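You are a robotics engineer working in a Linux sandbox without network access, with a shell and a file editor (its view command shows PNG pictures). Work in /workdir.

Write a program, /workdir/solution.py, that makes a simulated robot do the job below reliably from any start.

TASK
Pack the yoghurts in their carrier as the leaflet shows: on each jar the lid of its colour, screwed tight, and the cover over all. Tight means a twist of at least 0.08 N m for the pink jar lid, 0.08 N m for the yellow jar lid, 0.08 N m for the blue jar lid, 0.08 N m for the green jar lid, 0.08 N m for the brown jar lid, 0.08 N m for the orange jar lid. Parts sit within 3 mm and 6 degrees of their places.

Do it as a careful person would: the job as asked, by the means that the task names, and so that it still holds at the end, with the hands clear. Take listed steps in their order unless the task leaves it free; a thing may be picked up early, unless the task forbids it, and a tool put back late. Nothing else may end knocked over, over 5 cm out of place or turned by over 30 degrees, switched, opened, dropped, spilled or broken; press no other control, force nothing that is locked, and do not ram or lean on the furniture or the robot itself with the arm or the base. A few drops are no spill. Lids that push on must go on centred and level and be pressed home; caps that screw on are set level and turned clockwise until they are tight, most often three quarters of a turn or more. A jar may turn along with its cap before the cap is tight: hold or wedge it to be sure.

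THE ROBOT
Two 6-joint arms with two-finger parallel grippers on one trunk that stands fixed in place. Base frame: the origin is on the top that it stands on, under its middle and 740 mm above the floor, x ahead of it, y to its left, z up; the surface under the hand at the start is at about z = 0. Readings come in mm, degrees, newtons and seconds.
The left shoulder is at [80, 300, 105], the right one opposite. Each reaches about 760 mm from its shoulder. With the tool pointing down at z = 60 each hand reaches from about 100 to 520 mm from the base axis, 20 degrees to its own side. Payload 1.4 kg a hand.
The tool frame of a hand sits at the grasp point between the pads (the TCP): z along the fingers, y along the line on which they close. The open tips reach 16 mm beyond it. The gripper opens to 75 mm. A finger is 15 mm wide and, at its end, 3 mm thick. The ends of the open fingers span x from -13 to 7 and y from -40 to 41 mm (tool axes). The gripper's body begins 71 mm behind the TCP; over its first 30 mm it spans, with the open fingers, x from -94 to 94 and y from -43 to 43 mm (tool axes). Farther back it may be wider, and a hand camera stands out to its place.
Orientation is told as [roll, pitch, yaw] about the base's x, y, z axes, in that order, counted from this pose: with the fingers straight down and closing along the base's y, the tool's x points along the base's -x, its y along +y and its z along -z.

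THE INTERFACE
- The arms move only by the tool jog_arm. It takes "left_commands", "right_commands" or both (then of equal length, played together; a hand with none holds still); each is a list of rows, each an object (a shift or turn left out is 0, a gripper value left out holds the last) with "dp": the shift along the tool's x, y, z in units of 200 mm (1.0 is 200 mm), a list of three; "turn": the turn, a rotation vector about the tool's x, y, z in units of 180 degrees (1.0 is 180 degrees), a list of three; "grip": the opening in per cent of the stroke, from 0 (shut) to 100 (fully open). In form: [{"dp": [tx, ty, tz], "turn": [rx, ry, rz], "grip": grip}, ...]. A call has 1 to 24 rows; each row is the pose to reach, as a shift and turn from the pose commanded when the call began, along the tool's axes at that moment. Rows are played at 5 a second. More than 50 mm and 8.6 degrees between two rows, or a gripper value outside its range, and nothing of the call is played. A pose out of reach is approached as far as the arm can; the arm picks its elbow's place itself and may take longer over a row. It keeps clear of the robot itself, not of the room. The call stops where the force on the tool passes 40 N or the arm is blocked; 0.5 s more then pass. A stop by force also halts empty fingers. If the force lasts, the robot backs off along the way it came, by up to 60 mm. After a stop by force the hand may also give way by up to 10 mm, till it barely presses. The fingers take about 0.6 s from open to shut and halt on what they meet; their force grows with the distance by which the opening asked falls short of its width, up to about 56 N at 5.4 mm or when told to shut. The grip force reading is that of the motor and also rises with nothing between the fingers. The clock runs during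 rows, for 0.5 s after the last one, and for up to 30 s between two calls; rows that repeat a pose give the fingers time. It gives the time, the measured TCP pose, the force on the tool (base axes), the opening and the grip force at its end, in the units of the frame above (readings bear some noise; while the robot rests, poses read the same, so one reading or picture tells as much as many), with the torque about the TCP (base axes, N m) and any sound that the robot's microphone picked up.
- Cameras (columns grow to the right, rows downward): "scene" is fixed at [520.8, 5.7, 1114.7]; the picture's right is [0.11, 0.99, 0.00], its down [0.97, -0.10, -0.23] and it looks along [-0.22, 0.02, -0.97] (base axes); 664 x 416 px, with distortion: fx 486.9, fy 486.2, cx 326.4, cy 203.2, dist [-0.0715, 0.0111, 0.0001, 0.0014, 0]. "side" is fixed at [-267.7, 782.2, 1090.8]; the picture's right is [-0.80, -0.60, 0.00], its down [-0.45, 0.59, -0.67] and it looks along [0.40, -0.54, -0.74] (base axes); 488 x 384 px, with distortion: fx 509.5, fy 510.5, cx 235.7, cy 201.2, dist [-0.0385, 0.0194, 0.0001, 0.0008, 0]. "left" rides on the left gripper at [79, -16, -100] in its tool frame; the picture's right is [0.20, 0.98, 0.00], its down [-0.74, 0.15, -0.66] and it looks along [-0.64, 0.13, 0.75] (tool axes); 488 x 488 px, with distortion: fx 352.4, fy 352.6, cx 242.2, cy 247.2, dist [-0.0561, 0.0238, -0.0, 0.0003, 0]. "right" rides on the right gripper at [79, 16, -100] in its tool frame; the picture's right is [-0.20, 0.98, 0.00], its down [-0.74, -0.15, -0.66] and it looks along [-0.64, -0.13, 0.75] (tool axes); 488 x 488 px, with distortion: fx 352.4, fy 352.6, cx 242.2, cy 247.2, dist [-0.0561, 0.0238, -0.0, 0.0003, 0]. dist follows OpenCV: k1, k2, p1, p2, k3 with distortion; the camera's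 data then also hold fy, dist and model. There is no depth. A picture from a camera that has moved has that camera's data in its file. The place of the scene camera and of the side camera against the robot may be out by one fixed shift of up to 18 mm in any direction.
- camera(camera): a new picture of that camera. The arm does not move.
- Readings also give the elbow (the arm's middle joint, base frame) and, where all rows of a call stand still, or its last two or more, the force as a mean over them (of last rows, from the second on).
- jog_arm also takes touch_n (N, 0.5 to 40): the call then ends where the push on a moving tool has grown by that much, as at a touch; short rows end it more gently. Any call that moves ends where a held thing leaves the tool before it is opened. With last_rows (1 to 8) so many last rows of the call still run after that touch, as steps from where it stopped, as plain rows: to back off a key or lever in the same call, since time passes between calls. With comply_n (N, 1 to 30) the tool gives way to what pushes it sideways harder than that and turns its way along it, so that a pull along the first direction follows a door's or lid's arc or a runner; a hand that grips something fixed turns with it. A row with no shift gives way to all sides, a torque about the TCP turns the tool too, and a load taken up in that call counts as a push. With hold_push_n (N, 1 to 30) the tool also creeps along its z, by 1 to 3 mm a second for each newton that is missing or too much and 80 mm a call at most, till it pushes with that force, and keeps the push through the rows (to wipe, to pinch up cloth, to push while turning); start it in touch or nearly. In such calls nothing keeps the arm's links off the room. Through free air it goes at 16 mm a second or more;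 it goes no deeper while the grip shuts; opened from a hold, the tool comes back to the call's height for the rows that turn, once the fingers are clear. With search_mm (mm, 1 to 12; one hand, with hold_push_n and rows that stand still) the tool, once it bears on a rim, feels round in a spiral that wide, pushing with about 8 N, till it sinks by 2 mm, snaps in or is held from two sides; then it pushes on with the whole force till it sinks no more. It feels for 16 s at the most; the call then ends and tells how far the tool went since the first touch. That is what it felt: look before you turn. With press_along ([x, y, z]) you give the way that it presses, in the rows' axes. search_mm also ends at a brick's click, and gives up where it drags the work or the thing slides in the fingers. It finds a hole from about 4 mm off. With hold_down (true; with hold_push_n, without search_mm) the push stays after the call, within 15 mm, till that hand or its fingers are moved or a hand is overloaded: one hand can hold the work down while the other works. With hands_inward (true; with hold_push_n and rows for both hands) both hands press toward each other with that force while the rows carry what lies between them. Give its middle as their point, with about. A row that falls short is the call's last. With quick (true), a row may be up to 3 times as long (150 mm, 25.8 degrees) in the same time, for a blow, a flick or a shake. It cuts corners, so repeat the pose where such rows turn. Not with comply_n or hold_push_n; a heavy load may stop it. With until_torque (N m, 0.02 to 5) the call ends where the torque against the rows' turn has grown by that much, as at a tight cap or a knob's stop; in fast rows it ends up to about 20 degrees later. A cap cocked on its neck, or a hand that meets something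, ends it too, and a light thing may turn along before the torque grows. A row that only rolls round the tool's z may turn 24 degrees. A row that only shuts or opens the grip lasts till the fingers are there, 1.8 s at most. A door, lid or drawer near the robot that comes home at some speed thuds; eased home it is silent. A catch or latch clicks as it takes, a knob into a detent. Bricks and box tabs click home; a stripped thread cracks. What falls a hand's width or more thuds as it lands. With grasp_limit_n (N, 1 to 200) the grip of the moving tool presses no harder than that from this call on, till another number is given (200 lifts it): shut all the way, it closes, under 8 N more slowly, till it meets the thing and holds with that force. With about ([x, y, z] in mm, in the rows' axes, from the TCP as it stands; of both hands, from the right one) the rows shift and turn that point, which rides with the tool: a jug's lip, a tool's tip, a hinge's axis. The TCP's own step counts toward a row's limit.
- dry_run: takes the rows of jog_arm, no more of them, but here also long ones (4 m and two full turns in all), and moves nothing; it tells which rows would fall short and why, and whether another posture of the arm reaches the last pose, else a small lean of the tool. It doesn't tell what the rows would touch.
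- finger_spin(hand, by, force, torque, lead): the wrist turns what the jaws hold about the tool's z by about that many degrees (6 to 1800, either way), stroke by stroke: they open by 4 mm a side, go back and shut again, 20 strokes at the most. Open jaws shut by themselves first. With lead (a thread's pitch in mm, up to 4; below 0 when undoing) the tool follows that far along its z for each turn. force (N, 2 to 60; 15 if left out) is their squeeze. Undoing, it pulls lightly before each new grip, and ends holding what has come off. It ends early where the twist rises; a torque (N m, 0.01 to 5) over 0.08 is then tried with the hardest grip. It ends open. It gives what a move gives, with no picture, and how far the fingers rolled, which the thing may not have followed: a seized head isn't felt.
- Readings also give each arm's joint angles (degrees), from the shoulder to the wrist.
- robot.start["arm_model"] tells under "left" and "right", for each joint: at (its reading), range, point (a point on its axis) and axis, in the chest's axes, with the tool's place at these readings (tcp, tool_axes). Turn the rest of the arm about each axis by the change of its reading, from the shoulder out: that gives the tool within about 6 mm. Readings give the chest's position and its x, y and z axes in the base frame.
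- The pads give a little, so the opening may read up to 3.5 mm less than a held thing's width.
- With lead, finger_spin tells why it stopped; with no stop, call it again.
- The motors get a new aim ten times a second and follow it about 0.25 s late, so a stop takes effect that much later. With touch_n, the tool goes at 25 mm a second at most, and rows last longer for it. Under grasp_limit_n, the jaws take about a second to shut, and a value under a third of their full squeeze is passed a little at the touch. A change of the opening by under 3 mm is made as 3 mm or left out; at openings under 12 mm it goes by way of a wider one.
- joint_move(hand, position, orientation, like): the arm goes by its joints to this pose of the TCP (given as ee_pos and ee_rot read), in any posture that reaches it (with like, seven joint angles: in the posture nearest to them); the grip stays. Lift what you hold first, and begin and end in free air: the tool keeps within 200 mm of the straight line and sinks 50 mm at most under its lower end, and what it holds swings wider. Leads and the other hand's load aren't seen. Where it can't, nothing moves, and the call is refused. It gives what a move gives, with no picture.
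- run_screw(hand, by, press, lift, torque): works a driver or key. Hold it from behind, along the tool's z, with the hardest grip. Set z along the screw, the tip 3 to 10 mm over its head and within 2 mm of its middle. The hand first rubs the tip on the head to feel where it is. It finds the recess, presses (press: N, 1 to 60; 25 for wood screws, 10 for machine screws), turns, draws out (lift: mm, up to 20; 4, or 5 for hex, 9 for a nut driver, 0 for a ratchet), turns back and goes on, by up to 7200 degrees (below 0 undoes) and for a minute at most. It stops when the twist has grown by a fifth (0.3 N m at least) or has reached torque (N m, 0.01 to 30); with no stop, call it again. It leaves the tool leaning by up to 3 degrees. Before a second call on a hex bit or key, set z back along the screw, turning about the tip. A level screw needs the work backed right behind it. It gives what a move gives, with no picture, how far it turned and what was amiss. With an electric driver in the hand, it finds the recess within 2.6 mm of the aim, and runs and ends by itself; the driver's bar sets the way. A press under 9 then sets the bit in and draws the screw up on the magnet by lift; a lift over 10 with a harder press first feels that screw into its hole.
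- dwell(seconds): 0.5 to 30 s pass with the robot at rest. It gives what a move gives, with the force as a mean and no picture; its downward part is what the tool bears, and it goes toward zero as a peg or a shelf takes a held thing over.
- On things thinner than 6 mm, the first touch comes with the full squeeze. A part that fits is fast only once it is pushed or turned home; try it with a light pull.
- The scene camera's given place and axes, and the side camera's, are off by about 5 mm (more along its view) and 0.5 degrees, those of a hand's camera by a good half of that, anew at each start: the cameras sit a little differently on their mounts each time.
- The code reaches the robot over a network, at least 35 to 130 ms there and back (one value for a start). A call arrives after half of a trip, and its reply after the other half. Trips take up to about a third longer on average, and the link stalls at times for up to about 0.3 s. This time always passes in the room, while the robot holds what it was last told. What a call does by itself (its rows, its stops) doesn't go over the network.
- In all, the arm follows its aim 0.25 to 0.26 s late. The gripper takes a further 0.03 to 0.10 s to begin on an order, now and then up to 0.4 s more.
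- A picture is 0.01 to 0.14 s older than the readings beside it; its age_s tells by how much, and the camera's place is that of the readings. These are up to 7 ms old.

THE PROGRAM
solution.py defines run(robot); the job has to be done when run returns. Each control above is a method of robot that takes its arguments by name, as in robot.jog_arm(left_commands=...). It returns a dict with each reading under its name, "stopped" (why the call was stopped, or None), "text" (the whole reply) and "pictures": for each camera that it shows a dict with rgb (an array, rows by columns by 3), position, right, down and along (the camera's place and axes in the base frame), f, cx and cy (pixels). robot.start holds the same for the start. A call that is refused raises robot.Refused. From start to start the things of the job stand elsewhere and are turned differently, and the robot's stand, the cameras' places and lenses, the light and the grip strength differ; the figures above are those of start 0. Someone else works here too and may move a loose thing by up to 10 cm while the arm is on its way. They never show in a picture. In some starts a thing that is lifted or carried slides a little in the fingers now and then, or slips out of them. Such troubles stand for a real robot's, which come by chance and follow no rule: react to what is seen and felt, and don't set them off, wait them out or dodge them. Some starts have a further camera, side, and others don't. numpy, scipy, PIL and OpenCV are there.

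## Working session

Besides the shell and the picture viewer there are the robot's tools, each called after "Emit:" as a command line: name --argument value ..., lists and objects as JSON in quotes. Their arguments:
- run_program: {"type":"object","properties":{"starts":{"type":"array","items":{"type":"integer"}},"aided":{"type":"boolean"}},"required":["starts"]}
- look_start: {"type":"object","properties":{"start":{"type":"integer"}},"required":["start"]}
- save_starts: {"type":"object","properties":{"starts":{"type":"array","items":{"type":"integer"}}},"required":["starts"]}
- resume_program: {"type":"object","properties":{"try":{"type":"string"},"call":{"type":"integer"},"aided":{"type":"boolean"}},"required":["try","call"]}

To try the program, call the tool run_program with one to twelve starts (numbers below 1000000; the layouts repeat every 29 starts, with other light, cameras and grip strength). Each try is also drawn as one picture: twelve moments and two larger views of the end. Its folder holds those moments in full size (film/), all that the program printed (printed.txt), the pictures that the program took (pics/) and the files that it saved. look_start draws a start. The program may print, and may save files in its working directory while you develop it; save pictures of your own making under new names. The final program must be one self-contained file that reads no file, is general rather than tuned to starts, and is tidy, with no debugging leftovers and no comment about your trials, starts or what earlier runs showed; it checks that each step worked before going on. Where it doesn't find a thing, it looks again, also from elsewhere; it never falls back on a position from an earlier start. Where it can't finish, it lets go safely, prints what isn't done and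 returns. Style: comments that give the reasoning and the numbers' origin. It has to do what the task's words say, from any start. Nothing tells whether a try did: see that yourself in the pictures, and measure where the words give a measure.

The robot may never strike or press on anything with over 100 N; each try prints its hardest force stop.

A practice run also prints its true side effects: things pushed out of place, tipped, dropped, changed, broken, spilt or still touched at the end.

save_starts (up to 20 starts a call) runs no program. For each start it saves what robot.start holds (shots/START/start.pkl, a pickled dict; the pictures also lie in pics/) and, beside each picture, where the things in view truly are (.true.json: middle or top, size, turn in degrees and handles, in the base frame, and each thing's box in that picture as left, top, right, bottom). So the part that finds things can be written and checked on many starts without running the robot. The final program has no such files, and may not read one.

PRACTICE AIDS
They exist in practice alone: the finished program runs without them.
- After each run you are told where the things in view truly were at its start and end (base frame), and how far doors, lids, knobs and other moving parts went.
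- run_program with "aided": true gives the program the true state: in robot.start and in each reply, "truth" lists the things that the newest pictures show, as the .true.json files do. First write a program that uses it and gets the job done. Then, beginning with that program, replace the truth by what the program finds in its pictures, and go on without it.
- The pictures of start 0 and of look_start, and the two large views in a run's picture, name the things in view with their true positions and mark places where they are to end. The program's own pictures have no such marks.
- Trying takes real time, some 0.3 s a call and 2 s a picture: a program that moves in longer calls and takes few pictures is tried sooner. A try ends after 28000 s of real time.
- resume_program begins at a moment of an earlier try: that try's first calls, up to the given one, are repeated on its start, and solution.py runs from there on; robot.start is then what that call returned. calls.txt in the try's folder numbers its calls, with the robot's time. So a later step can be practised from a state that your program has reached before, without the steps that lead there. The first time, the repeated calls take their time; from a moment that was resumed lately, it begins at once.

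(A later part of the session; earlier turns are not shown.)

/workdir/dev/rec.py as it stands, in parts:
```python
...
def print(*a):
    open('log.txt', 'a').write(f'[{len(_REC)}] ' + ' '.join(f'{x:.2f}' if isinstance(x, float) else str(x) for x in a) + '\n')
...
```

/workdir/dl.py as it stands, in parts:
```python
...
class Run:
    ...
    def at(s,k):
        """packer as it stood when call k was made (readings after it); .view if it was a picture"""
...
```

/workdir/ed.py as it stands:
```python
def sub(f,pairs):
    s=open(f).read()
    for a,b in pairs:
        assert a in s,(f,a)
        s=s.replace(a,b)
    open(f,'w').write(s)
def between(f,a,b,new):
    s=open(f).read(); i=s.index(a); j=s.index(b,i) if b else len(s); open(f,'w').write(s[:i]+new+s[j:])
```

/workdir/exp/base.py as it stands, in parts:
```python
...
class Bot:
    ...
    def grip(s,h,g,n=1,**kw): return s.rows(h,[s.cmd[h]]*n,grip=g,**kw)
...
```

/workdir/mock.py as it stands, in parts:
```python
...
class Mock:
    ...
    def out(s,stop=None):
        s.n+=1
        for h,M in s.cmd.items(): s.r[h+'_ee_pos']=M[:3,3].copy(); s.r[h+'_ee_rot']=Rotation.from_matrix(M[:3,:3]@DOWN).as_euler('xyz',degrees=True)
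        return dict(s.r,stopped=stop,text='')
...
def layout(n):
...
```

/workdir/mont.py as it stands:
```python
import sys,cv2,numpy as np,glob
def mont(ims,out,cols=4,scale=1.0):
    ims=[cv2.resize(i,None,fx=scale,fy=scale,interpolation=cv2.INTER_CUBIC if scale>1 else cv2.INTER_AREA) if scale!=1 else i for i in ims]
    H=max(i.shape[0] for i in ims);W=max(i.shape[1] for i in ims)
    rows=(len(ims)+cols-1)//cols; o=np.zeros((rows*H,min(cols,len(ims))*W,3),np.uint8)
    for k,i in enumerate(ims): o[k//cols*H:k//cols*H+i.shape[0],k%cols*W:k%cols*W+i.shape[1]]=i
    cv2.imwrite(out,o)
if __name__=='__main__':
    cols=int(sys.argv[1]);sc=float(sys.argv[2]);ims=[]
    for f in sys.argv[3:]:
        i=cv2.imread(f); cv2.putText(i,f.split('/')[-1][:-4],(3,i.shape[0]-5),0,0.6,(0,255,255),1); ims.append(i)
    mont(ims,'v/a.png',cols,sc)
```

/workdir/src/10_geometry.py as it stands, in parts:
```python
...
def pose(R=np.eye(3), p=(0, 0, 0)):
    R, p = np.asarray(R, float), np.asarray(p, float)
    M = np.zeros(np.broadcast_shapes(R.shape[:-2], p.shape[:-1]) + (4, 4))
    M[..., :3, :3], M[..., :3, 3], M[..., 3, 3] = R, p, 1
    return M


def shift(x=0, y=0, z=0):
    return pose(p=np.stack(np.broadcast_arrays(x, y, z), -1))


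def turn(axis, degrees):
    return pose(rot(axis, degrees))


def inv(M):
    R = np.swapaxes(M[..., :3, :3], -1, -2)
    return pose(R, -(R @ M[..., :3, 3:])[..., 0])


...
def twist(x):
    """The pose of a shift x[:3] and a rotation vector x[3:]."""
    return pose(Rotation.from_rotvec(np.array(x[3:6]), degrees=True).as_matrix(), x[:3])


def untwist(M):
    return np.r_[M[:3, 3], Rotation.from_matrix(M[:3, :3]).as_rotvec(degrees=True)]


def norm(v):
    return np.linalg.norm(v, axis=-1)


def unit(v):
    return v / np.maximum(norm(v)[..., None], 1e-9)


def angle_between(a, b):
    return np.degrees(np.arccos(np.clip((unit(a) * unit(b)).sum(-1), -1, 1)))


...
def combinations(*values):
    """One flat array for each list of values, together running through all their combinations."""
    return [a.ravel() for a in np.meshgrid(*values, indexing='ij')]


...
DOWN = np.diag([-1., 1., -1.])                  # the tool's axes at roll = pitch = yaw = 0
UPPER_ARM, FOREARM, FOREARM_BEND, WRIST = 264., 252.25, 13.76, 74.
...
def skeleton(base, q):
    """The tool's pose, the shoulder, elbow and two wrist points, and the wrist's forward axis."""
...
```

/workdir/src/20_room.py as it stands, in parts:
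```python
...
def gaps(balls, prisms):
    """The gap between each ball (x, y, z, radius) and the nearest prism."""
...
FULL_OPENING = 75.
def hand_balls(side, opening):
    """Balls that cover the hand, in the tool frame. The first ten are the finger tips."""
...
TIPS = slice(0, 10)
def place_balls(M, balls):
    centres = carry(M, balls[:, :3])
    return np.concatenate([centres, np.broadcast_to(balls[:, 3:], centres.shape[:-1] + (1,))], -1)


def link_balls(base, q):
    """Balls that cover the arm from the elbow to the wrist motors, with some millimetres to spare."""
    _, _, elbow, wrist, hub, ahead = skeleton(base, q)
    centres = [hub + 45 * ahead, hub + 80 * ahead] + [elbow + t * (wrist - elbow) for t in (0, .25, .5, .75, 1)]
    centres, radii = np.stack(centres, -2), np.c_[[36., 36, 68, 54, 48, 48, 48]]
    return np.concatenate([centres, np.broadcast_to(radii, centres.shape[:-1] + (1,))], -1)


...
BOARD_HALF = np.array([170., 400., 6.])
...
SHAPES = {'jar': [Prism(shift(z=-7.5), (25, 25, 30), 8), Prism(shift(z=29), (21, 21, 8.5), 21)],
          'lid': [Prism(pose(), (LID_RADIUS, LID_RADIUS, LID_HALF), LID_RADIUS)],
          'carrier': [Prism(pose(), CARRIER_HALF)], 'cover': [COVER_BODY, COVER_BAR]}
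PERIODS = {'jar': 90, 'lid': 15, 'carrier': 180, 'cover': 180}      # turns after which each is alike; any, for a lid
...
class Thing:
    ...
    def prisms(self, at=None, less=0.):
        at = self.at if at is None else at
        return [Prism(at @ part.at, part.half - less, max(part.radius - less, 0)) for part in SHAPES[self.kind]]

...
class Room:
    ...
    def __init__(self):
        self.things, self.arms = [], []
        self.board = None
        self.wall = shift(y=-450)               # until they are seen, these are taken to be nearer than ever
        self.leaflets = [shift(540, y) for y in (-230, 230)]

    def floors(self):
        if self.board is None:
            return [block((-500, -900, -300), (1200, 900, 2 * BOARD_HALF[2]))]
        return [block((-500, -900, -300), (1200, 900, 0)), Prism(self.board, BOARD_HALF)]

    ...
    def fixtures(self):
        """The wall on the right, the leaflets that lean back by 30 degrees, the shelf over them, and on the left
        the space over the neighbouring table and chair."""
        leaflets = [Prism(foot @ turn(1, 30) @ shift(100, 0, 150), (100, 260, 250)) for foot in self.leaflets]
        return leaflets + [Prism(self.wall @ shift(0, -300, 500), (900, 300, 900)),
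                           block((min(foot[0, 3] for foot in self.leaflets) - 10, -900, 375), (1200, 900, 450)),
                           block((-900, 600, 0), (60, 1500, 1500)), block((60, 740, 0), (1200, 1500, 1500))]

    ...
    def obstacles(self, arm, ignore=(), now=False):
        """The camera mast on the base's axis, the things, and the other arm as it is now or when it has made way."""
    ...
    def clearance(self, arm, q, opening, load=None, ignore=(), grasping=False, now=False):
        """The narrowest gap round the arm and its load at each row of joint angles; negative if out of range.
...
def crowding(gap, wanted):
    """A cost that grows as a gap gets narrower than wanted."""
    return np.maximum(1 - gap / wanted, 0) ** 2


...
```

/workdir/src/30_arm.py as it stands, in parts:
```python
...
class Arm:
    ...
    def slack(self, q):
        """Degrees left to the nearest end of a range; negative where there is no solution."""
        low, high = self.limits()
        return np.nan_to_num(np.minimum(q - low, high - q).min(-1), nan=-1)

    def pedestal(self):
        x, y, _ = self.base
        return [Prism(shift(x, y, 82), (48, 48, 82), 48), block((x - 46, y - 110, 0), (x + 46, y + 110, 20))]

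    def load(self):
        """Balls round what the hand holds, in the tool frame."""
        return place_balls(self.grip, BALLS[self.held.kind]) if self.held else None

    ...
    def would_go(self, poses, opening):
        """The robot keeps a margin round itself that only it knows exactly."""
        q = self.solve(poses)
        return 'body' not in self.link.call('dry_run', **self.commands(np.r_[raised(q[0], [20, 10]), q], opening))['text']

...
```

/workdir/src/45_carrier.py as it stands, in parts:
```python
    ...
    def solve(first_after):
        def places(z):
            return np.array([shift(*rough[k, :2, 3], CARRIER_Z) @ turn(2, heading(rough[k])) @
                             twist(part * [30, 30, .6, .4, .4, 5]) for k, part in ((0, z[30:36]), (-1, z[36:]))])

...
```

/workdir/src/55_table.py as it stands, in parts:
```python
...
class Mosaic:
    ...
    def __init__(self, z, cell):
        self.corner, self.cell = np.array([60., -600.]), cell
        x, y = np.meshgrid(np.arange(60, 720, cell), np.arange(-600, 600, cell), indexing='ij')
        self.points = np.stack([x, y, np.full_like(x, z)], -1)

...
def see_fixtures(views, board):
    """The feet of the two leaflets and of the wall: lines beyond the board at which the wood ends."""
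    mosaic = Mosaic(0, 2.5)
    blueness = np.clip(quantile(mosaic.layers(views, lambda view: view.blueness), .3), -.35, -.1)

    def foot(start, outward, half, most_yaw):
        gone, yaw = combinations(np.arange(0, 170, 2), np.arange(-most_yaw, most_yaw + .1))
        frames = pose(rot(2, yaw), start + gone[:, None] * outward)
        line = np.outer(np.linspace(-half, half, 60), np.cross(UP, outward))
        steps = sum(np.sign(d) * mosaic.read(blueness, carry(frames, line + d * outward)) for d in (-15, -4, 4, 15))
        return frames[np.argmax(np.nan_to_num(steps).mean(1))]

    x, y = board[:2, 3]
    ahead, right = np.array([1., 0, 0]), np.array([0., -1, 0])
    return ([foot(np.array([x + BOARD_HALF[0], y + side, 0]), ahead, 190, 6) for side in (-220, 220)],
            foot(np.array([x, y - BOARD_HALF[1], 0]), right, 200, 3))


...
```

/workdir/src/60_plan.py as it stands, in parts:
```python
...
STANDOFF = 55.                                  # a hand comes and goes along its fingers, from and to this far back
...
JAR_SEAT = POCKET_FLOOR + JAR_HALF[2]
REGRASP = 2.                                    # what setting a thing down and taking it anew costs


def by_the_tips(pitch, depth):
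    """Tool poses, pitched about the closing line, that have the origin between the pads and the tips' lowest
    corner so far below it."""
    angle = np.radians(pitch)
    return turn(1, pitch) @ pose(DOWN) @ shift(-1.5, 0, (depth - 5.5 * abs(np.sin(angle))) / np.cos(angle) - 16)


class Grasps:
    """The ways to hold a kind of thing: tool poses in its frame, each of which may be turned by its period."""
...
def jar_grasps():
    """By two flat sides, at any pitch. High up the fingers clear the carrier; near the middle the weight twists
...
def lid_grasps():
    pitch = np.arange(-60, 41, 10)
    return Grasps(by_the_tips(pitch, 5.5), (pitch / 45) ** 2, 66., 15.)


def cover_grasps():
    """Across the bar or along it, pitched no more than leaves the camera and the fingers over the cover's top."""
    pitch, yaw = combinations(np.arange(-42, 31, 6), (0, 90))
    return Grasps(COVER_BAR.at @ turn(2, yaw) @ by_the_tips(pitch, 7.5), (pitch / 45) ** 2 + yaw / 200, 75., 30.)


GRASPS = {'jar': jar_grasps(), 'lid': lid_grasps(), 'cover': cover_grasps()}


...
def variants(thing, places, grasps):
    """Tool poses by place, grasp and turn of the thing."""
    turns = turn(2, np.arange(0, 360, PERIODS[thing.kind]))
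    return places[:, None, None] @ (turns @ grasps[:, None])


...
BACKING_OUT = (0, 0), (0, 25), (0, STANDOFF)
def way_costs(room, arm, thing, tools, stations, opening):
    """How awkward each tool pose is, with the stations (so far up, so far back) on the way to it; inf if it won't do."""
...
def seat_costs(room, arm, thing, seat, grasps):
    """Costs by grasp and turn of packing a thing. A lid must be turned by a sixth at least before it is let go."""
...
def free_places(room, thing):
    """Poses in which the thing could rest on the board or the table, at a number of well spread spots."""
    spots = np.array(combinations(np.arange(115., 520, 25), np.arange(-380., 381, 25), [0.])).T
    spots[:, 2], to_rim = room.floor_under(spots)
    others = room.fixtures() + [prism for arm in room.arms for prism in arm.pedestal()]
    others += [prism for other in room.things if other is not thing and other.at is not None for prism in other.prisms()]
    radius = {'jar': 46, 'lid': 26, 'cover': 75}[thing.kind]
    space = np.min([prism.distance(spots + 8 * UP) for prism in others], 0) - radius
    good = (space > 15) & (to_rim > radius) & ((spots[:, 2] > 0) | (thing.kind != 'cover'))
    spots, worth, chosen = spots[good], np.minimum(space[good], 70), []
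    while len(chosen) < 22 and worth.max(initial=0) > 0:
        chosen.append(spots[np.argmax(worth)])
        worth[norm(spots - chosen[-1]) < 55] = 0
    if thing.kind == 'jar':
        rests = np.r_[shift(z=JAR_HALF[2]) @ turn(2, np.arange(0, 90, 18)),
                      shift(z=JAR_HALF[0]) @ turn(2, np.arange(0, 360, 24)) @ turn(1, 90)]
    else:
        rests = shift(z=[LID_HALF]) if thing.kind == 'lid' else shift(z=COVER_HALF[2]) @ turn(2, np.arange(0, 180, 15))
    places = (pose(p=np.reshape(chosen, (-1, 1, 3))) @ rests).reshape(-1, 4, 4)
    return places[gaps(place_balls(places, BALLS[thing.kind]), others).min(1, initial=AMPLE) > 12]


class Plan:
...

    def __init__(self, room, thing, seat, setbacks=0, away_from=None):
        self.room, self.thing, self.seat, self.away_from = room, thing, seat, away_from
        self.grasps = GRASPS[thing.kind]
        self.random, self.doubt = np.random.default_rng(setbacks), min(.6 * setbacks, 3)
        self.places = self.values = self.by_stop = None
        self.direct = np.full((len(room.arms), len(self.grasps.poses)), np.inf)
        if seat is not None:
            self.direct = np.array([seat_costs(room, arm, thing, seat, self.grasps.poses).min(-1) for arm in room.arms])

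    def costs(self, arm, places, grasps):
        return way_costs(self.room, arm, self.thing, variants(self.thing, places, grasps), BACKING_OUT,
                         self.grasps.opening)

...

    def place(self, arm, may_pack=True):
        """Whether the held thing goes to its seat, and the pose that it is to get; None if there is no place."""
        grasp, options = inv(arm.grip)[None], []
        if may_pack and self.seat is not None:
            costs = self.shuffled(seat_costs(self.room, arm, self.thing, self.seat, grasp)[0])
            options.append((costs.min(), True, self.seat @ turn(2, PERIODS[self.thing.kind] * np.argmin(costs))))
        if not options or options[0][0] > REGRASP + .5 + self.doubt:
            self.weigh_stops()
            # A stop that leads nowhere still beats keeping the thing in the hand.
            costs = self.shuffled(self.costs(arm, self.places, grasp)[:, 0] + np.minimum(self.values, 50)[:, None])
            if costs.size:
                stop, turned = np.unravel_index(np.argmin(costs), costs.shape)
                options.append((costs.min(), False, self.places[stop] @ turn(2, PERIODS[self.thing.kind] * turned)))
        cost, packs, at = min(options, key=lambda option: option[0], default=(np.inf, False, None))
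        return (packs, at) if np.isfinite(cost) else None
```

View /workdir/m208.png

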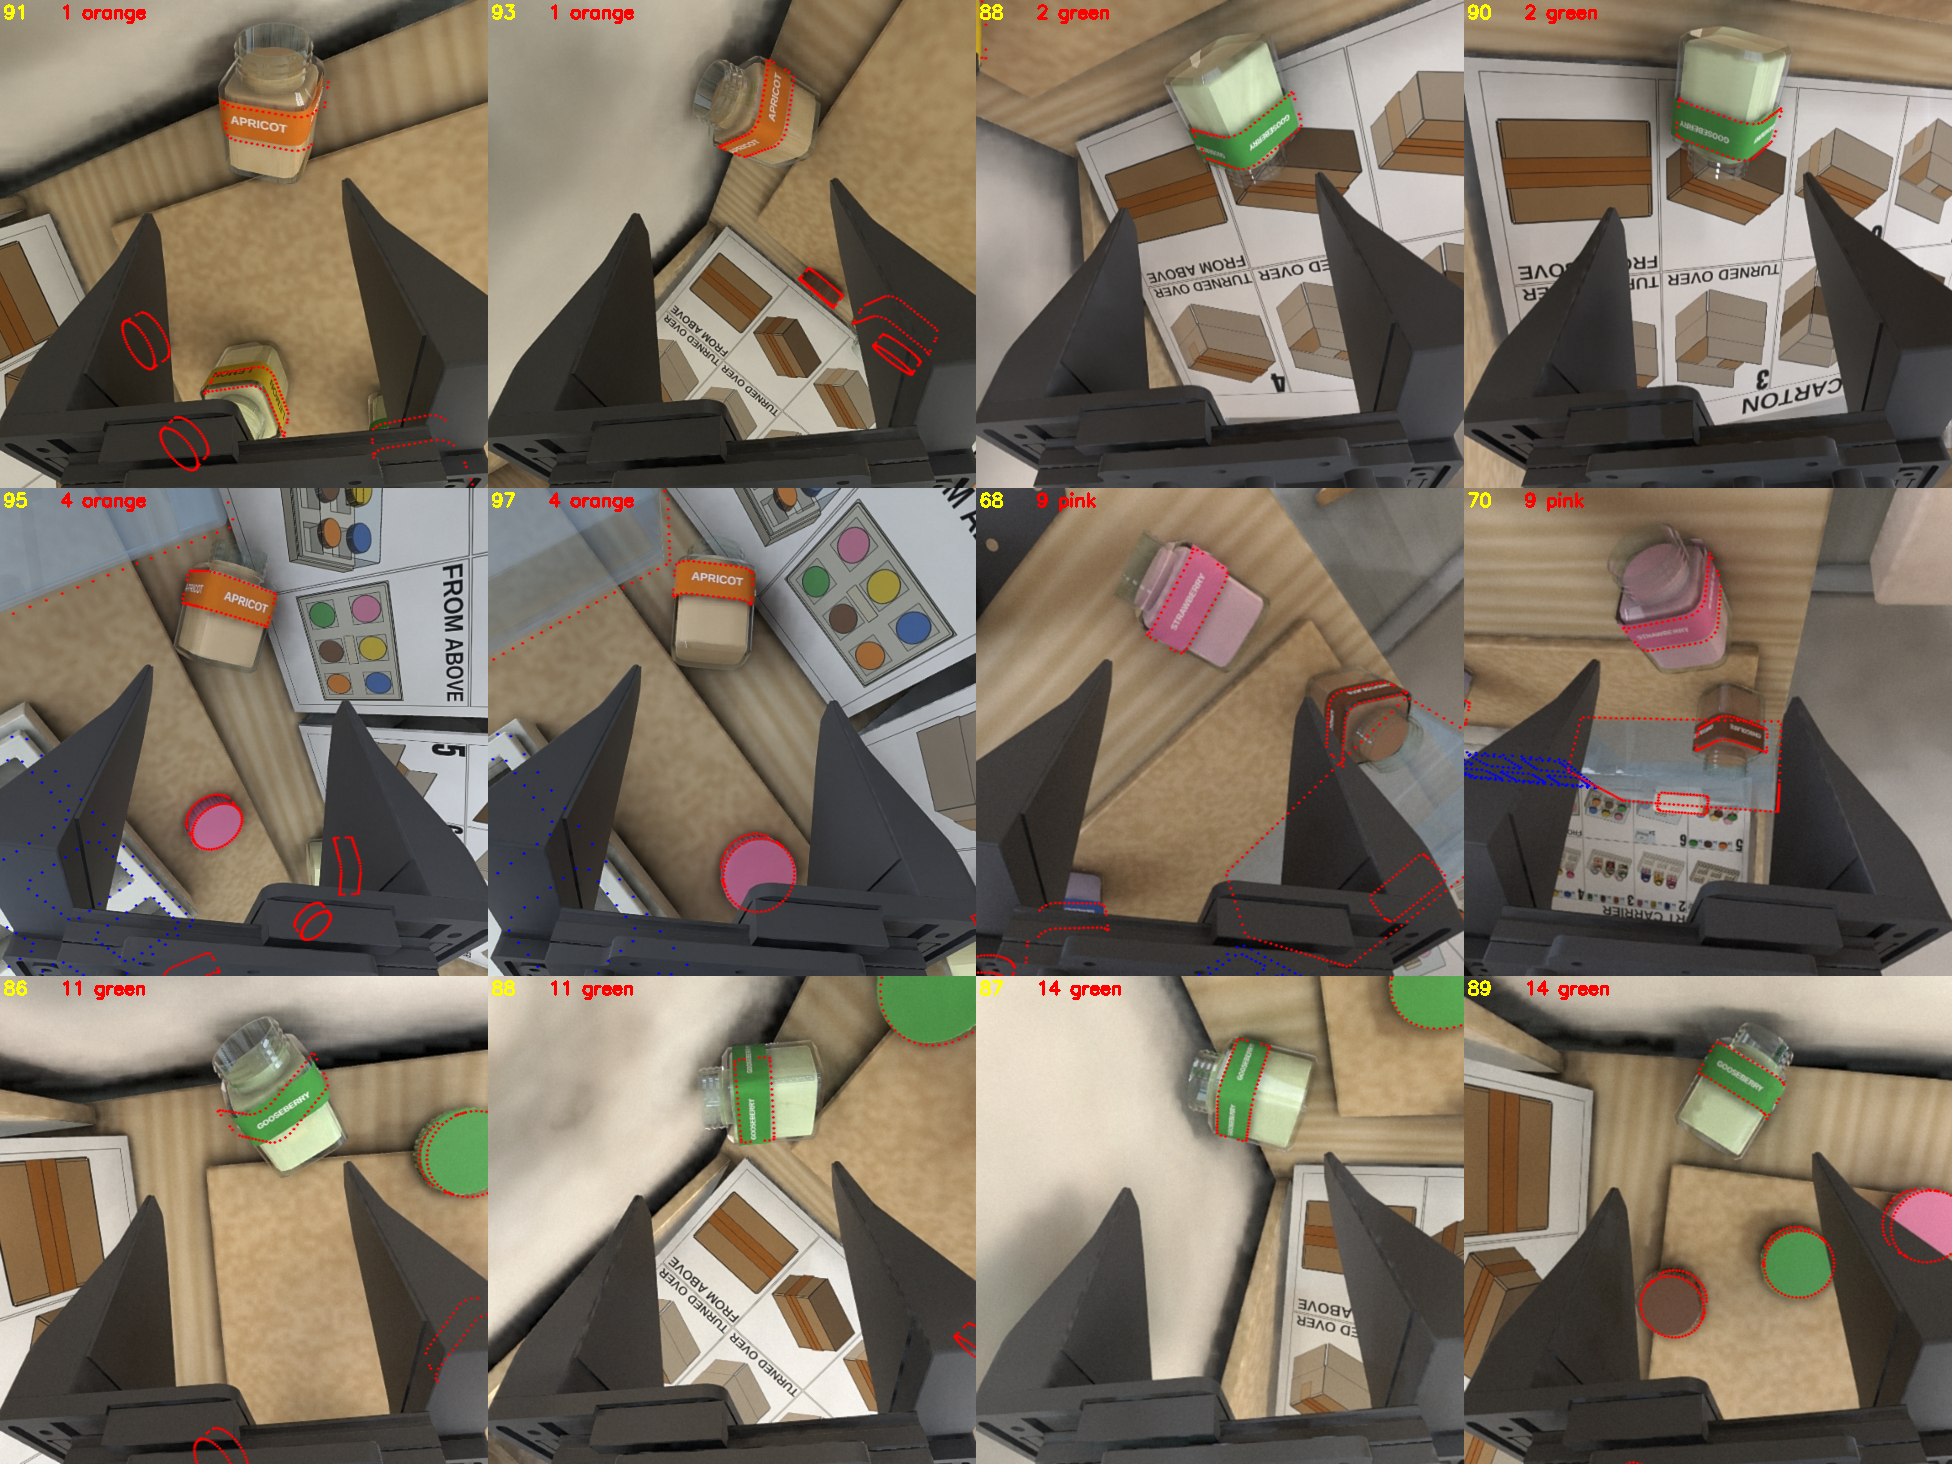

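```bash
cd /workdir && cat > a19.py <<'E'
import mock
from mock import *
def parts(room,arm,tools,opening,thing):
    q=arm.solve(tools); sl=arm.slack(q); out={'slack':sl}
    tool,sh,el=skeleton(arm.base,np.nan_to_num(q))[:3]; placed=place_balls(tools,hand_balls(arm.side,opening))
    fl=gaps(placed,room.floors()); fl[:,TIPS]=2.5*(fl[:,TIPS]+3.2); out['floor']=fl.min(1)
    lb=link_balls(arm.base,np.nan_to_num(q))
    fx=room.fixtures()
    for n,pr in ('leaf',fx[:2]),('wall',fx[2:3]),('shelf',fx[3:]),('things',room.obstacles(arm,[thing])):
        out[n]=gaps(placed,pr).min(1); out[n+'L']=gaps(lb,pr).min(1)
    out['ped']=gaps(placed,arm.pedestal()).min(1)
    upper=unit(el-sh)[:,None]; off=placed[...,:3]-sh[:,None]; al=np.clip((off*upper).sum(-1,keepdims=True),0,UPPER_ARM)
    out['own']=(norm(off-al*upper)-placed[...,3]-np.interp(al[...,0],(0,60),(52,42))).min(1)
    return q,out
cases=[(1,'orange jar'),(2,'green jar'),(4,'orange jar'),(9,'pink jar'),(11,'green jar'),(14,'green jar'),(4,'blue lid'),(8,'yellow lid')]
if __name__=='__main__':
  for n,name in cases:
    p=layout(n); t=[t for t in p.room.things if t.name==name][0]; G=GRASPS[t.kind]
    print('==',n,name,t.at[:3,3],t.at[:3,2])
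    for arm in p.arms:
        if (t.at[1,3]>0)!=(arm.side>0): continue
        T=variants(t,t.at[None],G.poses)[0]; sh=T.shape[:2]; T=T.reshape(-1,4,4)
        q,o=parts(p.room,arm,T,G.opening,t); worst=np.min(list(o.values()),0); worst[o['slack']<=0]=-99
        for k in np.argsort(-worst)[:4]:
            g,tn=np.unravel_index(k,sh); gr=G.poses[g]
            print(' ',arm.name,f'pitch {np.degrees(np.arctan2(gr[2,0],-gr[2,2])):.0f} h {gr[2,3]:.0f} turn {tn} toolz',T[k,:3,2],'q',q[k].round(),{a:round(b[k]) for a,b in o.items() if b[k]<8},'back',p.room.clearance(arm,arm.solve(T[k]@shift(z=[-25,-55])),G.opening,ignore=[t],grasping=True))
E
python3 a19.py
```

```text
== 1 orange jar [ 373.74 -408.49   40.14] [-0.37 -0.71  0.6 ]
  right pitch 90 h 4 turn 3 toolz [-0.3  -0.52 -0.8 ] q [  1.  36.  91.  74. -31.  55.] {'wall': -8} back [  4.84 -30.  ]
  right pitch 105 h 4 turn 3 toolz [-0.39 -0.68 -0.62] q [  4.  46.  86.  84. -41.  45.] {'slack': 2, 'floor': -1, 'wall': -9, 'things': 5, 'thingsL': -6} back [-30. -30.]
  right pitch 90 h 16 turn 3 toolz [-0.3  -0.52 -0.8 ] q [ -0.  34.  92.  74. -31.  56.] {'wall': -16} back [ -3.59 -30.  ]
  right pitch 105 h 16 turn 3 toolz [-0.39 -0.68 -0.62] q [  3.  44.  87.  83. -42.  46.] {'slack': 3, 'floor': 6, 'wall': -18, 'thingsL': 4} back [-30. -30.]
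== 2 green jar [ 584.33 -257.54   41.72] [ 0.81 -0.01  0.58]
  right pitch -105 h 16 turn 3 toolz [ 0.6  -0.7  -0.39] q [ 20.  46.  77.  17. -59.  -6.] {'floor': -14, 'leaf': -7, 'things': -6} back [-19.59  -4.6 ]
  right pitch -105 h 4 turn 0 toolz [ 0.62  0.67 -0.41] q [-10.  38.  95.  -3.  50.  -6.] {'floor': 1, 'leaf': -1, 'things': -20} back [-31.52 -31.2 ]
  right pitch -90 h 4 turn 3 toolz [ 0.4  -0.72 -0.57] q [ 18.  61.  43.  61. -54. -26.] {'leaf': -1, 'things': -20} back [-19.46  -2.48]
  right pitch -90 h 16 turn 0 toolz [ 0.42  0.69 -0.58] q [-8. 50. 62. 39. 48. 10.] {'leaf': -6, 'things': -21} back [-21.5  -30.98]
== 4 orange jar [571.49 151.94  22.4 ] [ 0.64  0.76 -0.  ]
  left pitch -135 h 4 turn 2 toolz [ 0.45  0.54 -0.71] q [-25.  54.  53.  58.  43.  69.] {'floor': 4, 'leaf': -4, 'things': 0} back [ 7.74 25.73]
  left pitch 105 h 4 turn 0 toolz [ 0.16  0.19 -0.97] q [ -25.   60.   43.   74.   14. -106.] {'floor': 8, 'leaf': -4} back [ 11.77 -30.  ]
  left pitch 120 h 4 turn 0 toolz [ 0.32  0.38 -0.87] q [ -29.   56.   56.   62.   29. -103.] {'floor': 4, 'leaf': -4} back [13.58 30.  ]
  left pitch -120 h 4 turn 2 toolz [ 0.32  0.38 -0.87] q [-20.  62.  34.  73.  28.  67.] {'slack': 5, 'leaf': -4, 'things': -4} back [-30. -30.]
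== 9 pink jar [167.69 399.96  30.24] [-0.97 -0.23  0.03]
  left pitch 105 h 4 turn 3 toolz [-0.27 -0.07 -0.96] q [ 32.   1. 131.  64.   5. -18.] {'things': 0, 'own': 4} back [ 9.24 17.93]
  left pitch 105 h 16 turn 3 toolz [-0.27 -0.07 -0.96] q [ 33.  -2. 134.  64.   5. -19.] {'own': -1} back [ 5.28 13.31]
  left pitch 120 h 16 turn 3 toolz [-0.51 -0.13 -0.85] q [ 31.  13. 126.  71.   8. -15.] {'things': -5, 'thingsL': -7, 'own': 7} back [-10.95  -0.25]
  left pitch 90 h 4 turn 3 toolz [-0.02 -0.01 -1.  ] q [ 37. -14. 139.  57.   0. -23.] {'ped': -4, 'own': -11} back [-2.32  8.91]
== 11 green jar [ 484.5  -414.8    37.89] [ 0.36 -0.69  0.63]
  right pitch -120 h 4 turn 1 toolz [ 0.8  -0.54 -0.26] q [ -9.  16. 146. -56. -24. -32.] {'floor': -26, 'wall': -27} back [-20.01 -24.3 ]
  right pitch -120 h 16 turn 1 toolz [ 0.8  -0.54 -0.26] q [-11.  15. 145. -54. -22. -31.] {'floor': -21, 'wall': -35} back [-24.45 -21.01]
  right pitch -105 h 4 turn 1 toolz [ 0.78 -0.4  -0.48] q [-14.  10. 138. -29. -11. -34.] {'floor': -5, 'wall': -43, 'things': -9} back [-32.74 -20.95]
  right pitch -135 h 16 turn 1 toolz [ 0.76 -0.65 -0.02] q [ -6.  29. 148. -86. -34. -25.] {'slack': 0, 'floor': -49, 'wall': -26, 'things': 1} back [-30. -30.]
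== 14 green jar [ 494.02 -405.64   23.9 ] [-0.42 -0.91  0.01]
  right pitch 120 h 4 turn 0 toolz [ 0.57 -0.82 -0.02] q [  8.  51. 125. -84. -63.  89.] {'slack': 2, 'floor': -35, 'wall': 6, 'things': -32, 'thingsL': 3} back [-34.19 -30.  ]
  right pitch 135 h 16 turn 0 toolz [ 0.34 -0.94 -0.01] q [  7.  55. 114. -76. -77.  89.] {'floor': -35, 'wall': -5, 'things': -18, 'thingsL': -18} back [-34.88 -34.52]
  right pitch 135 h 4 turn 0 toolz [ 0.34 -0.94 -0.01] q [  8.  55. 112. -74. -79.  88.] {'slack': 7, 'floor': -35, 'wall': 6, 'things': -22, 'thingsL': -14} back [-35.03 -34.68]
  right pitch -120 h 4 turn 1 toolz [-0.24 -0.45 -0.86] q [  -9.   51.   55.   85.  -29. -109.] {'slack': 1, 'wall': -36} back [-30. -30.]
== 4 blue lid [ 179.72 -323.59   23.75] [-0.42  0.02  0.91]
  right pitch 40 h 9 turn 7 toolz [-0.24  0.14 -0.96] q [-16.  -2. 133.  65.   4.   3.] {'ped': 0, 'own': -12} back [-3.71  5.89]
  right pitch 20 h 11 turn 12 toolz [ 0.24 -0.32 -0.92] q [ 34. -31. 153.  58. -24.  22.] {'ped': -12, 'own': -9} back [-18.1  -27.29]
  right pitch 0 h 10 turn 4 toolz [ 0.42 -0.02 -0.91] q [-41. -52. 157.  56.  15. -21.] {'wallL': -5, 'ped': -3, 'own': -14} back [-19.79 -19.99]
  right pitch 10 h 11 turn 11 toolz [ 0.3  -0.15 -0.94] q [ 19. -45. 154.  56. -14.  26.] {'ped': -14, 'own': -12} back [-15.62 -19.74]
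== 8 yellow lid [ 187.49 -344.49   21.23] [-0.39  0.03  0.92]
  right pitch 20 h 11 turn 1 toolz [ 0.21 -0.33 -0.92] q [ 24. -32. 154.  55. -23.  35.] {'own': 1} back [-3.35 -9.6 ]
  right pitch 30 h 10 turn 2 toolz [ 0.23 -0.51 -0.83] q [ 39. -20. 154.  55. -33.  29.] {'ped': 3, 'own': 1} back [ -4.56 -16.04]
  right pitch 20 h 11 turn 0 toolz [ 0.15 -0.28 -0.95] q [ 15. -29. 150.  54. -18.  29.] {'ped': -1, 'own': 1} back [-8.14 -2.6 ]
  right pitch 10 h 11 turn 0 toolz [ 0.27 -0.15 -0.95] q [  8. -42. 154.  53. -11.  39.] {'own': -1} back [ -4.67 -10.88]
```

```bash
cd /workdir && python3 - <<'E'
import pickle
from dl import *
P=pickle.load(open('poses.pkl','rb'))
for n in sorted(P):
    b,w,l=P[n]['room']; print(n,'board',untwist(b)[[0,1,5]],'wall',untwist(w)[[1,5]],'leaf',[untwist(x)[[0,5]] for x in l])
E
cat > a20.py <<'E'
from mock import *
from a19 import cases,parts
def rough_jar():
    roll, skew, pitch, height, back = combinations(np.arange(-30, 46, 15), np.arange(-24, 25, 12), np.arange(-150, 151, 15), (16, 4, -10, -22), (0, 9))
    poses = shift(z=height) @ turn(2, roll) @ turn(0, skew) @ turn(1, pitch) @ pose(DOWN) @ shift(z=-back)
    play = gaps(place_balls(poses, hand_balls(1, 75)), SHAPES['jar']).min(1)
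    costs=2*crowding(play,12)+(skew/24)**2+.5*abs(np.sin(np.radians(2*roll)))+(height/30)**2+back/12
    keep=play>3; return poses[keep],costs[keep],np.c_[roll,skew,pitch,height,back,play][keep]
def rough_lid():
    skew,pitch,depth=combinations((-12,-6,0,6,12),np.arange(-70,71,10),(5.5,2.5))
    poses=turn(0,skew)@by_the_tips(pitch,depth)
    return poses,(pitch/50)**2+(skew/12)**2+(5.5-depth)/4,np.c_[skew,pitch,depth]
RG={'jar':rough_jar(),'lid':rough_lid()}
print([len(v[0]) for v in RG.values()])
for n,name in cases:
    p=layout(n); t=[t for t in p.room.things if t.name==name][0]; poses,costs,par=RG[t.kind]; p.room.wall=p.room.wall@shift(y=-14)
    print('==',n,name,t.at[:3,3],t.at[:3,2])
    for arm in p.arms:
        t0=time.time(); T=variants(t,t.at[None],poses)[0]; c=way_costs(p.room,arm,t,T,BACKING_OUT,75 if t.kind=='jar' else 66); tot=c+costs[:,None]
        print(arm.name,np.isfinite(c).sum(),f'{time.time()-t0:.1f}s')
        for k in np.argsort(tot,None)[:3]:
            g,tn=np.unravel_index(k,tot.shape)
            if np.isfinite(tot[g,tn]): print('   ',par[g],'cost',tot[g,tn].round(1),'toolz',T[g,tn,:3,2],'gaps',p.room.clearance(arm,arm.solve(T[g,tn]@shift(z=[0,-25,-55])),75 if t.kind=='jar' else 66,ignore=[t],grasping=True))
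E
python3 a20.py
```

```text
0 board [367.76  26.98   0.5 ] wall [-433.02    0.  ] leaf [array([599.76,  -1.  ]), array([581.76,   0.  ])]
1 board [367.  28.   0.] wall [-434.    1.] leaf [array([599.,   1.]), array([611.,   0.])]
2 board [368.  25.   0.] wall [-433.    0.] leaf [array([602.,   0.]), array([606.,   0.])]
4 board [357.  40.   0.] wall [-436.    1.] leaf [array([603.,   0.]), array([599.,   0.])]
6 board [353.83  35.08   3.5 ] wall [-434.92    1.  ] leaf [array([601.83,   0.  ]), array([571.83,   0.  ])]
7 board [388.19  41.83   2.5 ] wall [-436.17    1.  ] leaf [array([610.19,  -1.  ]), array([592.19,  -1.  ])]
8 board [368.  23.   0.] wall [-437.    1.] leaf [array([606.,   0.]), array([614.,   2.])]
9 board [389.33  44.05  -3.  ] wall [-433.95    1.  ] leaf [array([599.33,  -1.  ]), array([601.33,   0.  ])]
10 board [369.51  59.01  -0.5 ] wall [-432.99    3.  ] leaf [array([603.51,  -1.  ]), array([603.51,  -1.  ])]
11 board [370.  23.   0.] wall [-437.    0.] leaf [array([604.,  -1.]), array([602.,   0.])]
12 board [368.  25.   0.] wall [-439.    2.] leaf [array([602.,   1.]), array([596.,   1.])]
13 board [370.  23.   0.] wall [-435.    1.] leaf [array([604.,  -1.]), array([610.,   1.])]
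14 board [373.31  49.93  -1.5 ] wall [-432.07    0.  ] leaf [array([601.31,   0.  ]), array([597.31,   1.  ])]
[2878, 150]
== 1 orange jar [ 373.74 -408.49   40.14] [-0.37 -0.71  0.6 ]
left 0 0.0s
right 91 0.1s
    [  0.   -12.    75.   -10.     0.     8.36] cost 0.8 toolz [-0.15 -0.34 -0.93] gaps [10.25 18.8  29.06]
    [15.    0.   90.    4.    0.    8.78] cost 0.8 toolz [-0.07 -0.62 -0.78] gaps [ 8.67 24.21 23.72]
    [ 45.     0.   -90.     4.     0.     6.13] cost 1.0 toolz [ 0.41 -0.7  -0.58] gaps [15.6  24.57 14.08]
== 2 green jar [ 584.33 -257.54   41.72] [ 0.81 -0.01  0.58]
left 0 0.0s
right 166 0.1s
    [ 45.     0.   -90.     4.     0.     6.13] cost 1.0 toolz [ 0.58 -0.02 -0.81] gaps [17.75 30.   30.  ]
    [-30.     0.   -75.   -10.     0.     6.28] cost 1.0 toolz [ 0.34  0.23 -0.91] gaps [16.16 30.   30.  ]
    [ 30.     0.   -75.   -10.     0.     6.28] cost 1.0 toolz [ 0.33 -0.27 -0.91] gaps [13.95 30.   30.  ]
== 4 orange jar [571.49 151.94  22.4 ] [ 0.64  0.76 -0.  ]
left 28 0.1s
    [   0.     12.   -120.    -22.      0.      8.97] cost 1.3 toolz [ 0.39  0.3  -0.87] gaps [ 8.95 23.56 30.  ]
    [  0.    0.  120.  -10.    9.   12.5] cost 1.5 toolz [ 0.32  0.38 -0.87] gaps [ 7.73 23.9  30.  ]
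    [   0.     12.   -120.    -22.      9.      9.86] cost 1.6 toolz [ 0.39  0.3  -0.87] gaps [13.41 27.35 30.  ]
right 0 0.0s
== 9 pink jar [167.69 399.96  30.24] [-0.97 -0.23  0.03]
left 138 0.2s
    [15.    0.   90.    4.    0.    8.78] cost 0.5 toolz [ 0.04 -0.27 -0.96] gaps [12.31 25.18 30.  ]
    [ 15.     0.    90.   -10.     0.     8.78] cost 0.5 toolz [ 0.04 -0.27 -0.96] gaps [16.01 28.14 30.  ]
    [  0.   -12.    90.   -10.     0.     7.97] cost 0.7 toolz [-0.02 -0.01 -1.  ] gaps [11.19 20.39 29.26]
right 0 0.1s
== 11 green jar [ 484.5  -414.8    37.89] [ 0.36 -0.69  0.63]
left 0 0.0s
right 15 0.2s
    [45.    0.   90.    4.    9.    5.73] cost 2.1 toolz [ 0.08 -0.65 -0.76] gaps [11.94 15.08 13.09]
    [ 45.     0.   -90.   -10.     9.     5.73] cost 2.1 toolz [ 0.08 -0.65 -0.76] gaps [10.16 26.41 30.  ]
    [45.    0.   90.    4.    0.    6.13] cost 2.3 toolz [ 0.08 -0.65 -0.76] gaps [ 6.09 17.43 11.93]
== 14 green jar [ 494.02 -405.64   23.9 ] [-0.42 -0.91  0.01]
left 0 0.0s
right 23 0.2s
    [  15.    -12.   -120.    -10.      9.      5.92] cost 2.0 toolz [ 0.06 -0.58 -0.81] gaps [11.24 25.74 30.  ]
    [ 15.     0.   120.     4.     9.     8.71] cost 2.2 toolz [-0.04 -0.55 -0.84] gaps [ 5.6  20.73 30.  ]
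    [  15.    -12.   -120.    -22.      9.      6.12] cost 2.3 toolz [ 0.06 -0.58 -0.81] gaps [14.17 27.96 30.  ]
== 4 blue lid [ 179.72 -323.59   23.75] [-0.42  0.02  0.91]
left 0 0.1s
right 29 0.3s
    [-12.   10.    5.5] cost 1.4 toolz [ 0.16 -0.05 -0.99] gaps [ 9.24  9.1  12.45]
    [-12.   10.    2.5] cost 2.2 toolz [ 0.16 -0.05 -0.99] gaps [10.    8.94 12.68]
    [-6.  50.   5.5] cost 2.5 toolz [-0.42  0.11 -0.9 ] gaps [ 5.14 12.56 20.27]
== 8 yellow lid [ 187.49 -344.49   21.23] [-0.39  0.03  0.92]
left 0 0.1s
right 91 0.3s
    [ 6.  20.   5.5] cost 0.7 toolz [ 0.08 -0.21 -0.97] gaps [13.54  9.32 12.15]
    [12.  10.   5.5] cost 1.1 toolz [ 0.14  0.05 -0.99] gaps [16.26 12.47 15.05]
    [ 6.  30.   5.5] cost 1.1 toolz [ 0.04 -0.42 -0.91] gaps [11.72 10.14  8.13]
```

```bash
cd /workdir && python3 - <<'E'
from ed import *
sub('src/55_table.py',[("foot(np.array([x, y - BOARD_HALF[1], 0]), right, 200, 3))","foot(np.array([x, y - BOARD_HALF[1], 0]), right, 200, 3) @ shift(y=-14))"),
('''"""The feet of the two leaflets and of the wall: lines beyond the board at which the wood ends."""''','''"""The feet of the two leaflets and of the wall: lines beyond the board at which the wood ends. Between the table
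    and the wall there is a gap of some 15 mm."""''')])
sub('src/20_room.py',[("self.wall = shift(y=-450)               # until they are seen, these are taken to be nearer than ever","self.wall = shift(y=-440)               # until they are seen, these are taken to be rather near")])
sub('src/60_plan.py',[
('''REGRASP = 2.                                    # what setting a thing down and taking it anew costs
''','''REGRASP = 2.                                    # what setting a thing down and taking it anew costs
MAKESHIFT = REGRASP + 2.                        # and so with a grasp that is askew or shallow
'''),
('''GRASPS = {'jar': jar_grasps(), 'lid': lid_grasps(), 'cover': cover_grasps()}
''','''def makeshift_jar_grasps():
    """Askew to its sides, over its corners, anywhere along it or by the tips only: the pads' friction holds it."""
    roll, skew, pitch, height, back = combinations(np.arange(-30, 46, 15), np.arange(-24, 25, 12),
                                                   np.arange(-150, 151, 15), (16, 4, -10, -22), (0, 9))
    poses = shift(z=height) @ turn(2, roll) @ turn(0, skew) @ turn(1, pitch) @ pose(DOWN) @ shift(z=-back)
    play = gaps(place_balls(poses, hand_balls(1, FULL_OPENING)), SHAPES['jar']).min(1)
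    costs = (2 * crowding(play, 12) + (skew / 24) ** 2 + .5 * abs(np.sin(np.radians(2 * roll))) +
             (height / 30) ** 2 + back / 12)
    return Grasps(poses[play > 4], costs[play > 4], FULL_OPENING, 30.)


def makeshift_lid_grasps():
    """Askew by less than the 18 degrees of its diagonal, over which it would flip."""
    skew, pitch = combinations(np.arange(-12, 13, 6), np.arange(-70, 71, 10))
    return Grasps(turn(0, skew) @ by_the_tips(pitch, 5.5), (pitch / 50) ** 2 + (skew / 12) ** 2, 66., 15.)


GRASPS = {'jar': jar_grasps(), 'lid': lid_grasps(), 'cover': cover_grasps()}
MAKESHIFTS = {'jar': makeshift_jar_grasps(), 'lid': makeshift_lid_grasps(), 'cover': GRASPS['cover']}


def squared(thing, grip):
    """The nearest pose in the hand in which the pads lie flat on the thing's sides, and the angle to it."""
    across = grip[1, :3]
    normal = unit(across * (1, 1, 0))
    if thing.kind != 'lid':
        normal = np.sign(normal) * (abs(normal) == abs(normal).max())
    angle = angle_between(normal, across)
    return shift(y=-grip[1, 3]) @ grip @ twist(np.r_[0, 0, 0, angle * unit(np.cross(normal, across))]), angle


def opening_for(thing, grip):
    return (GRASPS if squared(thing, grip)[1] < 5 else MAKESHIFTS)[thing.kind].opening
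'''),
("""    spots = np.array(combinations(np.arange(115., 520, 25), np.arange(-380., 381, 25), [0.])).T
""","""    spots = np.array(combinations(np.arange(165., 520, 12.5), np.arange(-380., 381, 12.5), [0.])).T
    spots = spots[np.all([norm((spots - arm.base)[:, :2]) > 190 for arm in room.arms], 0)]
"""),
("""    others = room.fixtures() + [prism for arm in room.arms for prism in arm.pedestal()]
    others += [prism for other in room.things if other is not thing and other.at is not None for prism in other.prisms()]
""","""    others = room.fixtures() + [prism for other in room.things if other is not thing and other.at is not None
                                for prism in other.prisms()]
"""),
])
between('src/60_plan.py','    def costs(self, arm, places, grasps):','    def place(self','''    def costs(self, arm, places, grasps, opening):
        return way_costs(self.room, arm, self.thing, variants(self.thing, places, grasps), BACKING_OUT, opening)

    def shuffled(self, costs):
        return costs + self.doubt * self.random.random(costs.shape)

    def weigh_stops(self):
        """What remains to be paid after each possible stop, and for each arm and grasp by way of the best one."""
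        if self.places is None:
            self.places = free_places(self.room, self.thing)
            costs = np.array([self.costs(arm, self.places, self.grasps.poses, self.grasps.opening).min(-1)
                              for arm in self.room.arms])
            onward = self.direct
            for _ in range(2):
                if self.seat is None:
                    onward = 8 * crowding(norm(self.places[:, :3, 3] - self.away_from), 300)[:, None]
                    self.values = (costs + onward).min((0, 2))
                else:
                    self.values = (costs + (onward + self.grasps.costs)[:, None]).min((0, 2)) + REGRASP
                self.by_stop = (costs + self.values[:, None]).min(1, initial=np.inf)
                onward = np.minimum(self.direct, self.by_stop)

    def stop_costs(self, arm, grip):
        """Costs by stop and turn for a thing in this grip. A stop that leads nowhere still beats none."""
        self.weigh_stops()
        costs = self.costs(arm, self.places, inv(grip)[None], opening_for(self.thing, grip))[:, 0]
        return costs + np.minimum(self.values, 50)[:, None]

    def costs_here(self, grasps):
        """Costs by arm, grasp and turn of taking the thing where it lies."""
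        costs = [self.costs(arm, self.thing.at[None], grasps.poses, grasps.opening)[0] for arm in self.room.arms]
        return np.array(costs) + grasps.costs[:, None]

    def cheapest(self, costs, grasps):
        """The few cheapest choices: cost, arm and grasp."""
        costs = self.shuffled(costs)
        order = np.unravel_index(np.argsort(costs, None)[:min(np.isfinite(costs).sum(), 15)], costs.shape)
        return [(costs[k, grasp, turned], self.room.arms[k], turn(2, PERIODS[self.thing.kind] * turned) @ grasps.poses[grasp])
                for k, grasp, turned in zip(*order)]

    def pick(self):
        """The arm and its grasp, or None."""
        here = self.costs_here(self.grasps)
        total = here + self.direct[..., None]
        if total.min() > here.min() + REGRASP + .5:
            self.weigh_stops()
            total = here + np.minimum(self.direct, self.by_stop)[..., None]
        choices = self.cheapest(total, self.grasps)
        if total.min() + self.doubt > MAKESHIFT + 1:
            makeshifts = MAKESHIFTS[self.thing.kind]
            choices += [(cost + MAKESHIFT - REGRASP + self.stop_costs(arm, inv(grasp)).min(initial=np.inf), arm, grasp)
                        for cost, arm, grasp in self.cheapest(self.costs_here(makeshifts), makeshifts)]
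        for cost, arm, grasp in sorted(choices, key=lambda choice: choice[0]):
            if np.isfinite(cost) and (norm(self.thing.at[:2, 3] - arm.base[:2]) > 260 or arm.would_go(
                    self.thing.at @ grasp @ shift(z=[-STANDOFF, -25, 3]), opening_for(self.thing, inv(grasp)))):
                return arm, grasp
        return None

''')
between('src/60_plan.py','    def place(self',None,'''    def place(self, arm, may_pack=True):
        """Whether the held thing goes to its seat, and the pose that it is to get; None if there is no place."""
        options, period = [], PERIODS[self.thing.kind]
        if may_pack and self.seat is not None:
            costs = self.shuffled(seat_costs(self.room, arm, self.thing, self.seat, inv(arm.grip)[None])[0])
            options.append((costs.min(), True, self.seat @ turn(2, period * np.argmin(costs))))
        if not options or options[0][0] > REGRASP + .5 + self.doubt:
            costs = self.shuffled(self.stop_costs(arm, arm.grip))
            if costs.size:
                stop, turned = np.unravel_index(np.argmin(costs), costs.shape)
                options.append((costs.min(), False, self.places[stop] @ turn(2, period * turned)))
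        cost, packs, at = min(options, key=lambda option: option[0], default=(np.inf, False, None))
        return (packs, at) if np.isfinite(cost) else None
''')
sub('src/60_plan.py',[("    def __init__(self, room, thing, seat, setbacks=0, away_from=None):","    def __init__(self, room, thing, seat, setbacks=0, away_from=(0, 0, 1000)):")])
E
sed -n '/^class Plan/,/def costs/p' src/60_plan.py
```

```text
class Plan:
    """The cheapest way for a thing to its seat, by up to two stops on the table. A jar that lies or leans has to be
    stood up in steps, and what one arm can take only the other may be able to pack.

    Without a seat, the thing only has to get away from a place. After a setback, chance shuffles the costs."""

    def __init__(self, room, thing, seat, setbacks=0, away_from=(0, 0, 1000)):
        self.room, self.thing, self.seat, self.away_from = room, thing, seat, away_from
        self.grasps = GRASPS[thing.kind]
        self.random, self.doubt = np.random.default_rng(setbacks), min(.6 * setbacks, 3)
        self.places = self.values = self.by_stop = None
        self.direct = np.full((len(room.arms), len(self.grasps.poses)), np.inf)
        if seat is not None:
            self.direct = np.array([seat_costs(room, arm, thing, seat, self.grasps.poses).min(-1) for arm in room.arms])

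    def costs(self, arm, places, grasps, opening):
```

```bash
cd /workdir && grep -h "stopped" runs/013_start*/log.txt runs/015_start*/log.txt | sed 's/^\[[0-9]*\] //' | cut -c1-150 | sort | uniq -c | sort -rn | head -20; python3 - <<'E'
from dl import *
for d in '013_start0','013_start6','013_start12','015_start14':
    R=Run(d)
    for k,e in enumerate(R.rec):
        r=e.get('reply',{})
        if r.get('stopped') and 'torque' not in r['stopped']: print(d,k,e.get('tag'),r['stopped'][:80],r['left_gripper_width'],r['right_gripper_width'],[ (R.rec[j]['reply']['left_gripper_width'],R.rec[j]['reply']['right_gripper_width']) for j in (k-1,k+1) if 'reply' in R.rec[j]])
E
```

```text
      5 the right arm was stopped: a row fell short
      1    turned 95.49 stopped in row 14 (left hand): the torque grew by the amount asked; the commanded pose is now the measured one -2.63 [0.01, 0.06, 0.01
      1    turned 53.68 stopped in row 8 (right hand): the torque grew by the amount asked; the commanded pose is now the measured one -3.41 [0.02, 0.01, -0.0
      1    turned 50.14 stopped in row 8 (right hand): the torque grew by the amount asked; the commanded pose is now the measured one 1.26 [0.06, -0.01, -0.0
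      1    turned 45.58 stopped in row 7 (left hand): the torque grew by the amount asked; the commanded pose is now the measured one -1.32 [0.0, -0.01, -0.05
      1    turned 4.34 stopped in row 3 (left hand): the torque grew by the amount asked; the commanded pose is now the measured one 0.16 [-0.07, 0.03, -0.04]
      1    turned 3.77 stopped in row 3 (right hand): the torque grew by the amount asked; the commanded pose is now the measured one -1.00 [-0.03, -0.06, -0.
      1    turned 21.70 stopped in row 4 (right hand): the torque grew by the amount asked; the commanded pose is now the measured one -1.12 [-0.04, 0.0, -0.0
      1    turned 2.84 stopped in row 3 (left hand): the torque grew by the amount asked; the commanded pose is now the measured one -1.53 [-0.06, -0.01, -0.0
      1    turned 102.84 stopped in row 15 (left hand): the torque grew by the amount asked; the commanded pose is now the measured one -1.69 [-0.02, 0.09, 0.
      1    turned 1.14 stopped in row 2 (left hand): the torque grew by the amount asked; the commanded pose is now the measured one -0.31 [-0.01, -0.02, -0.0
```

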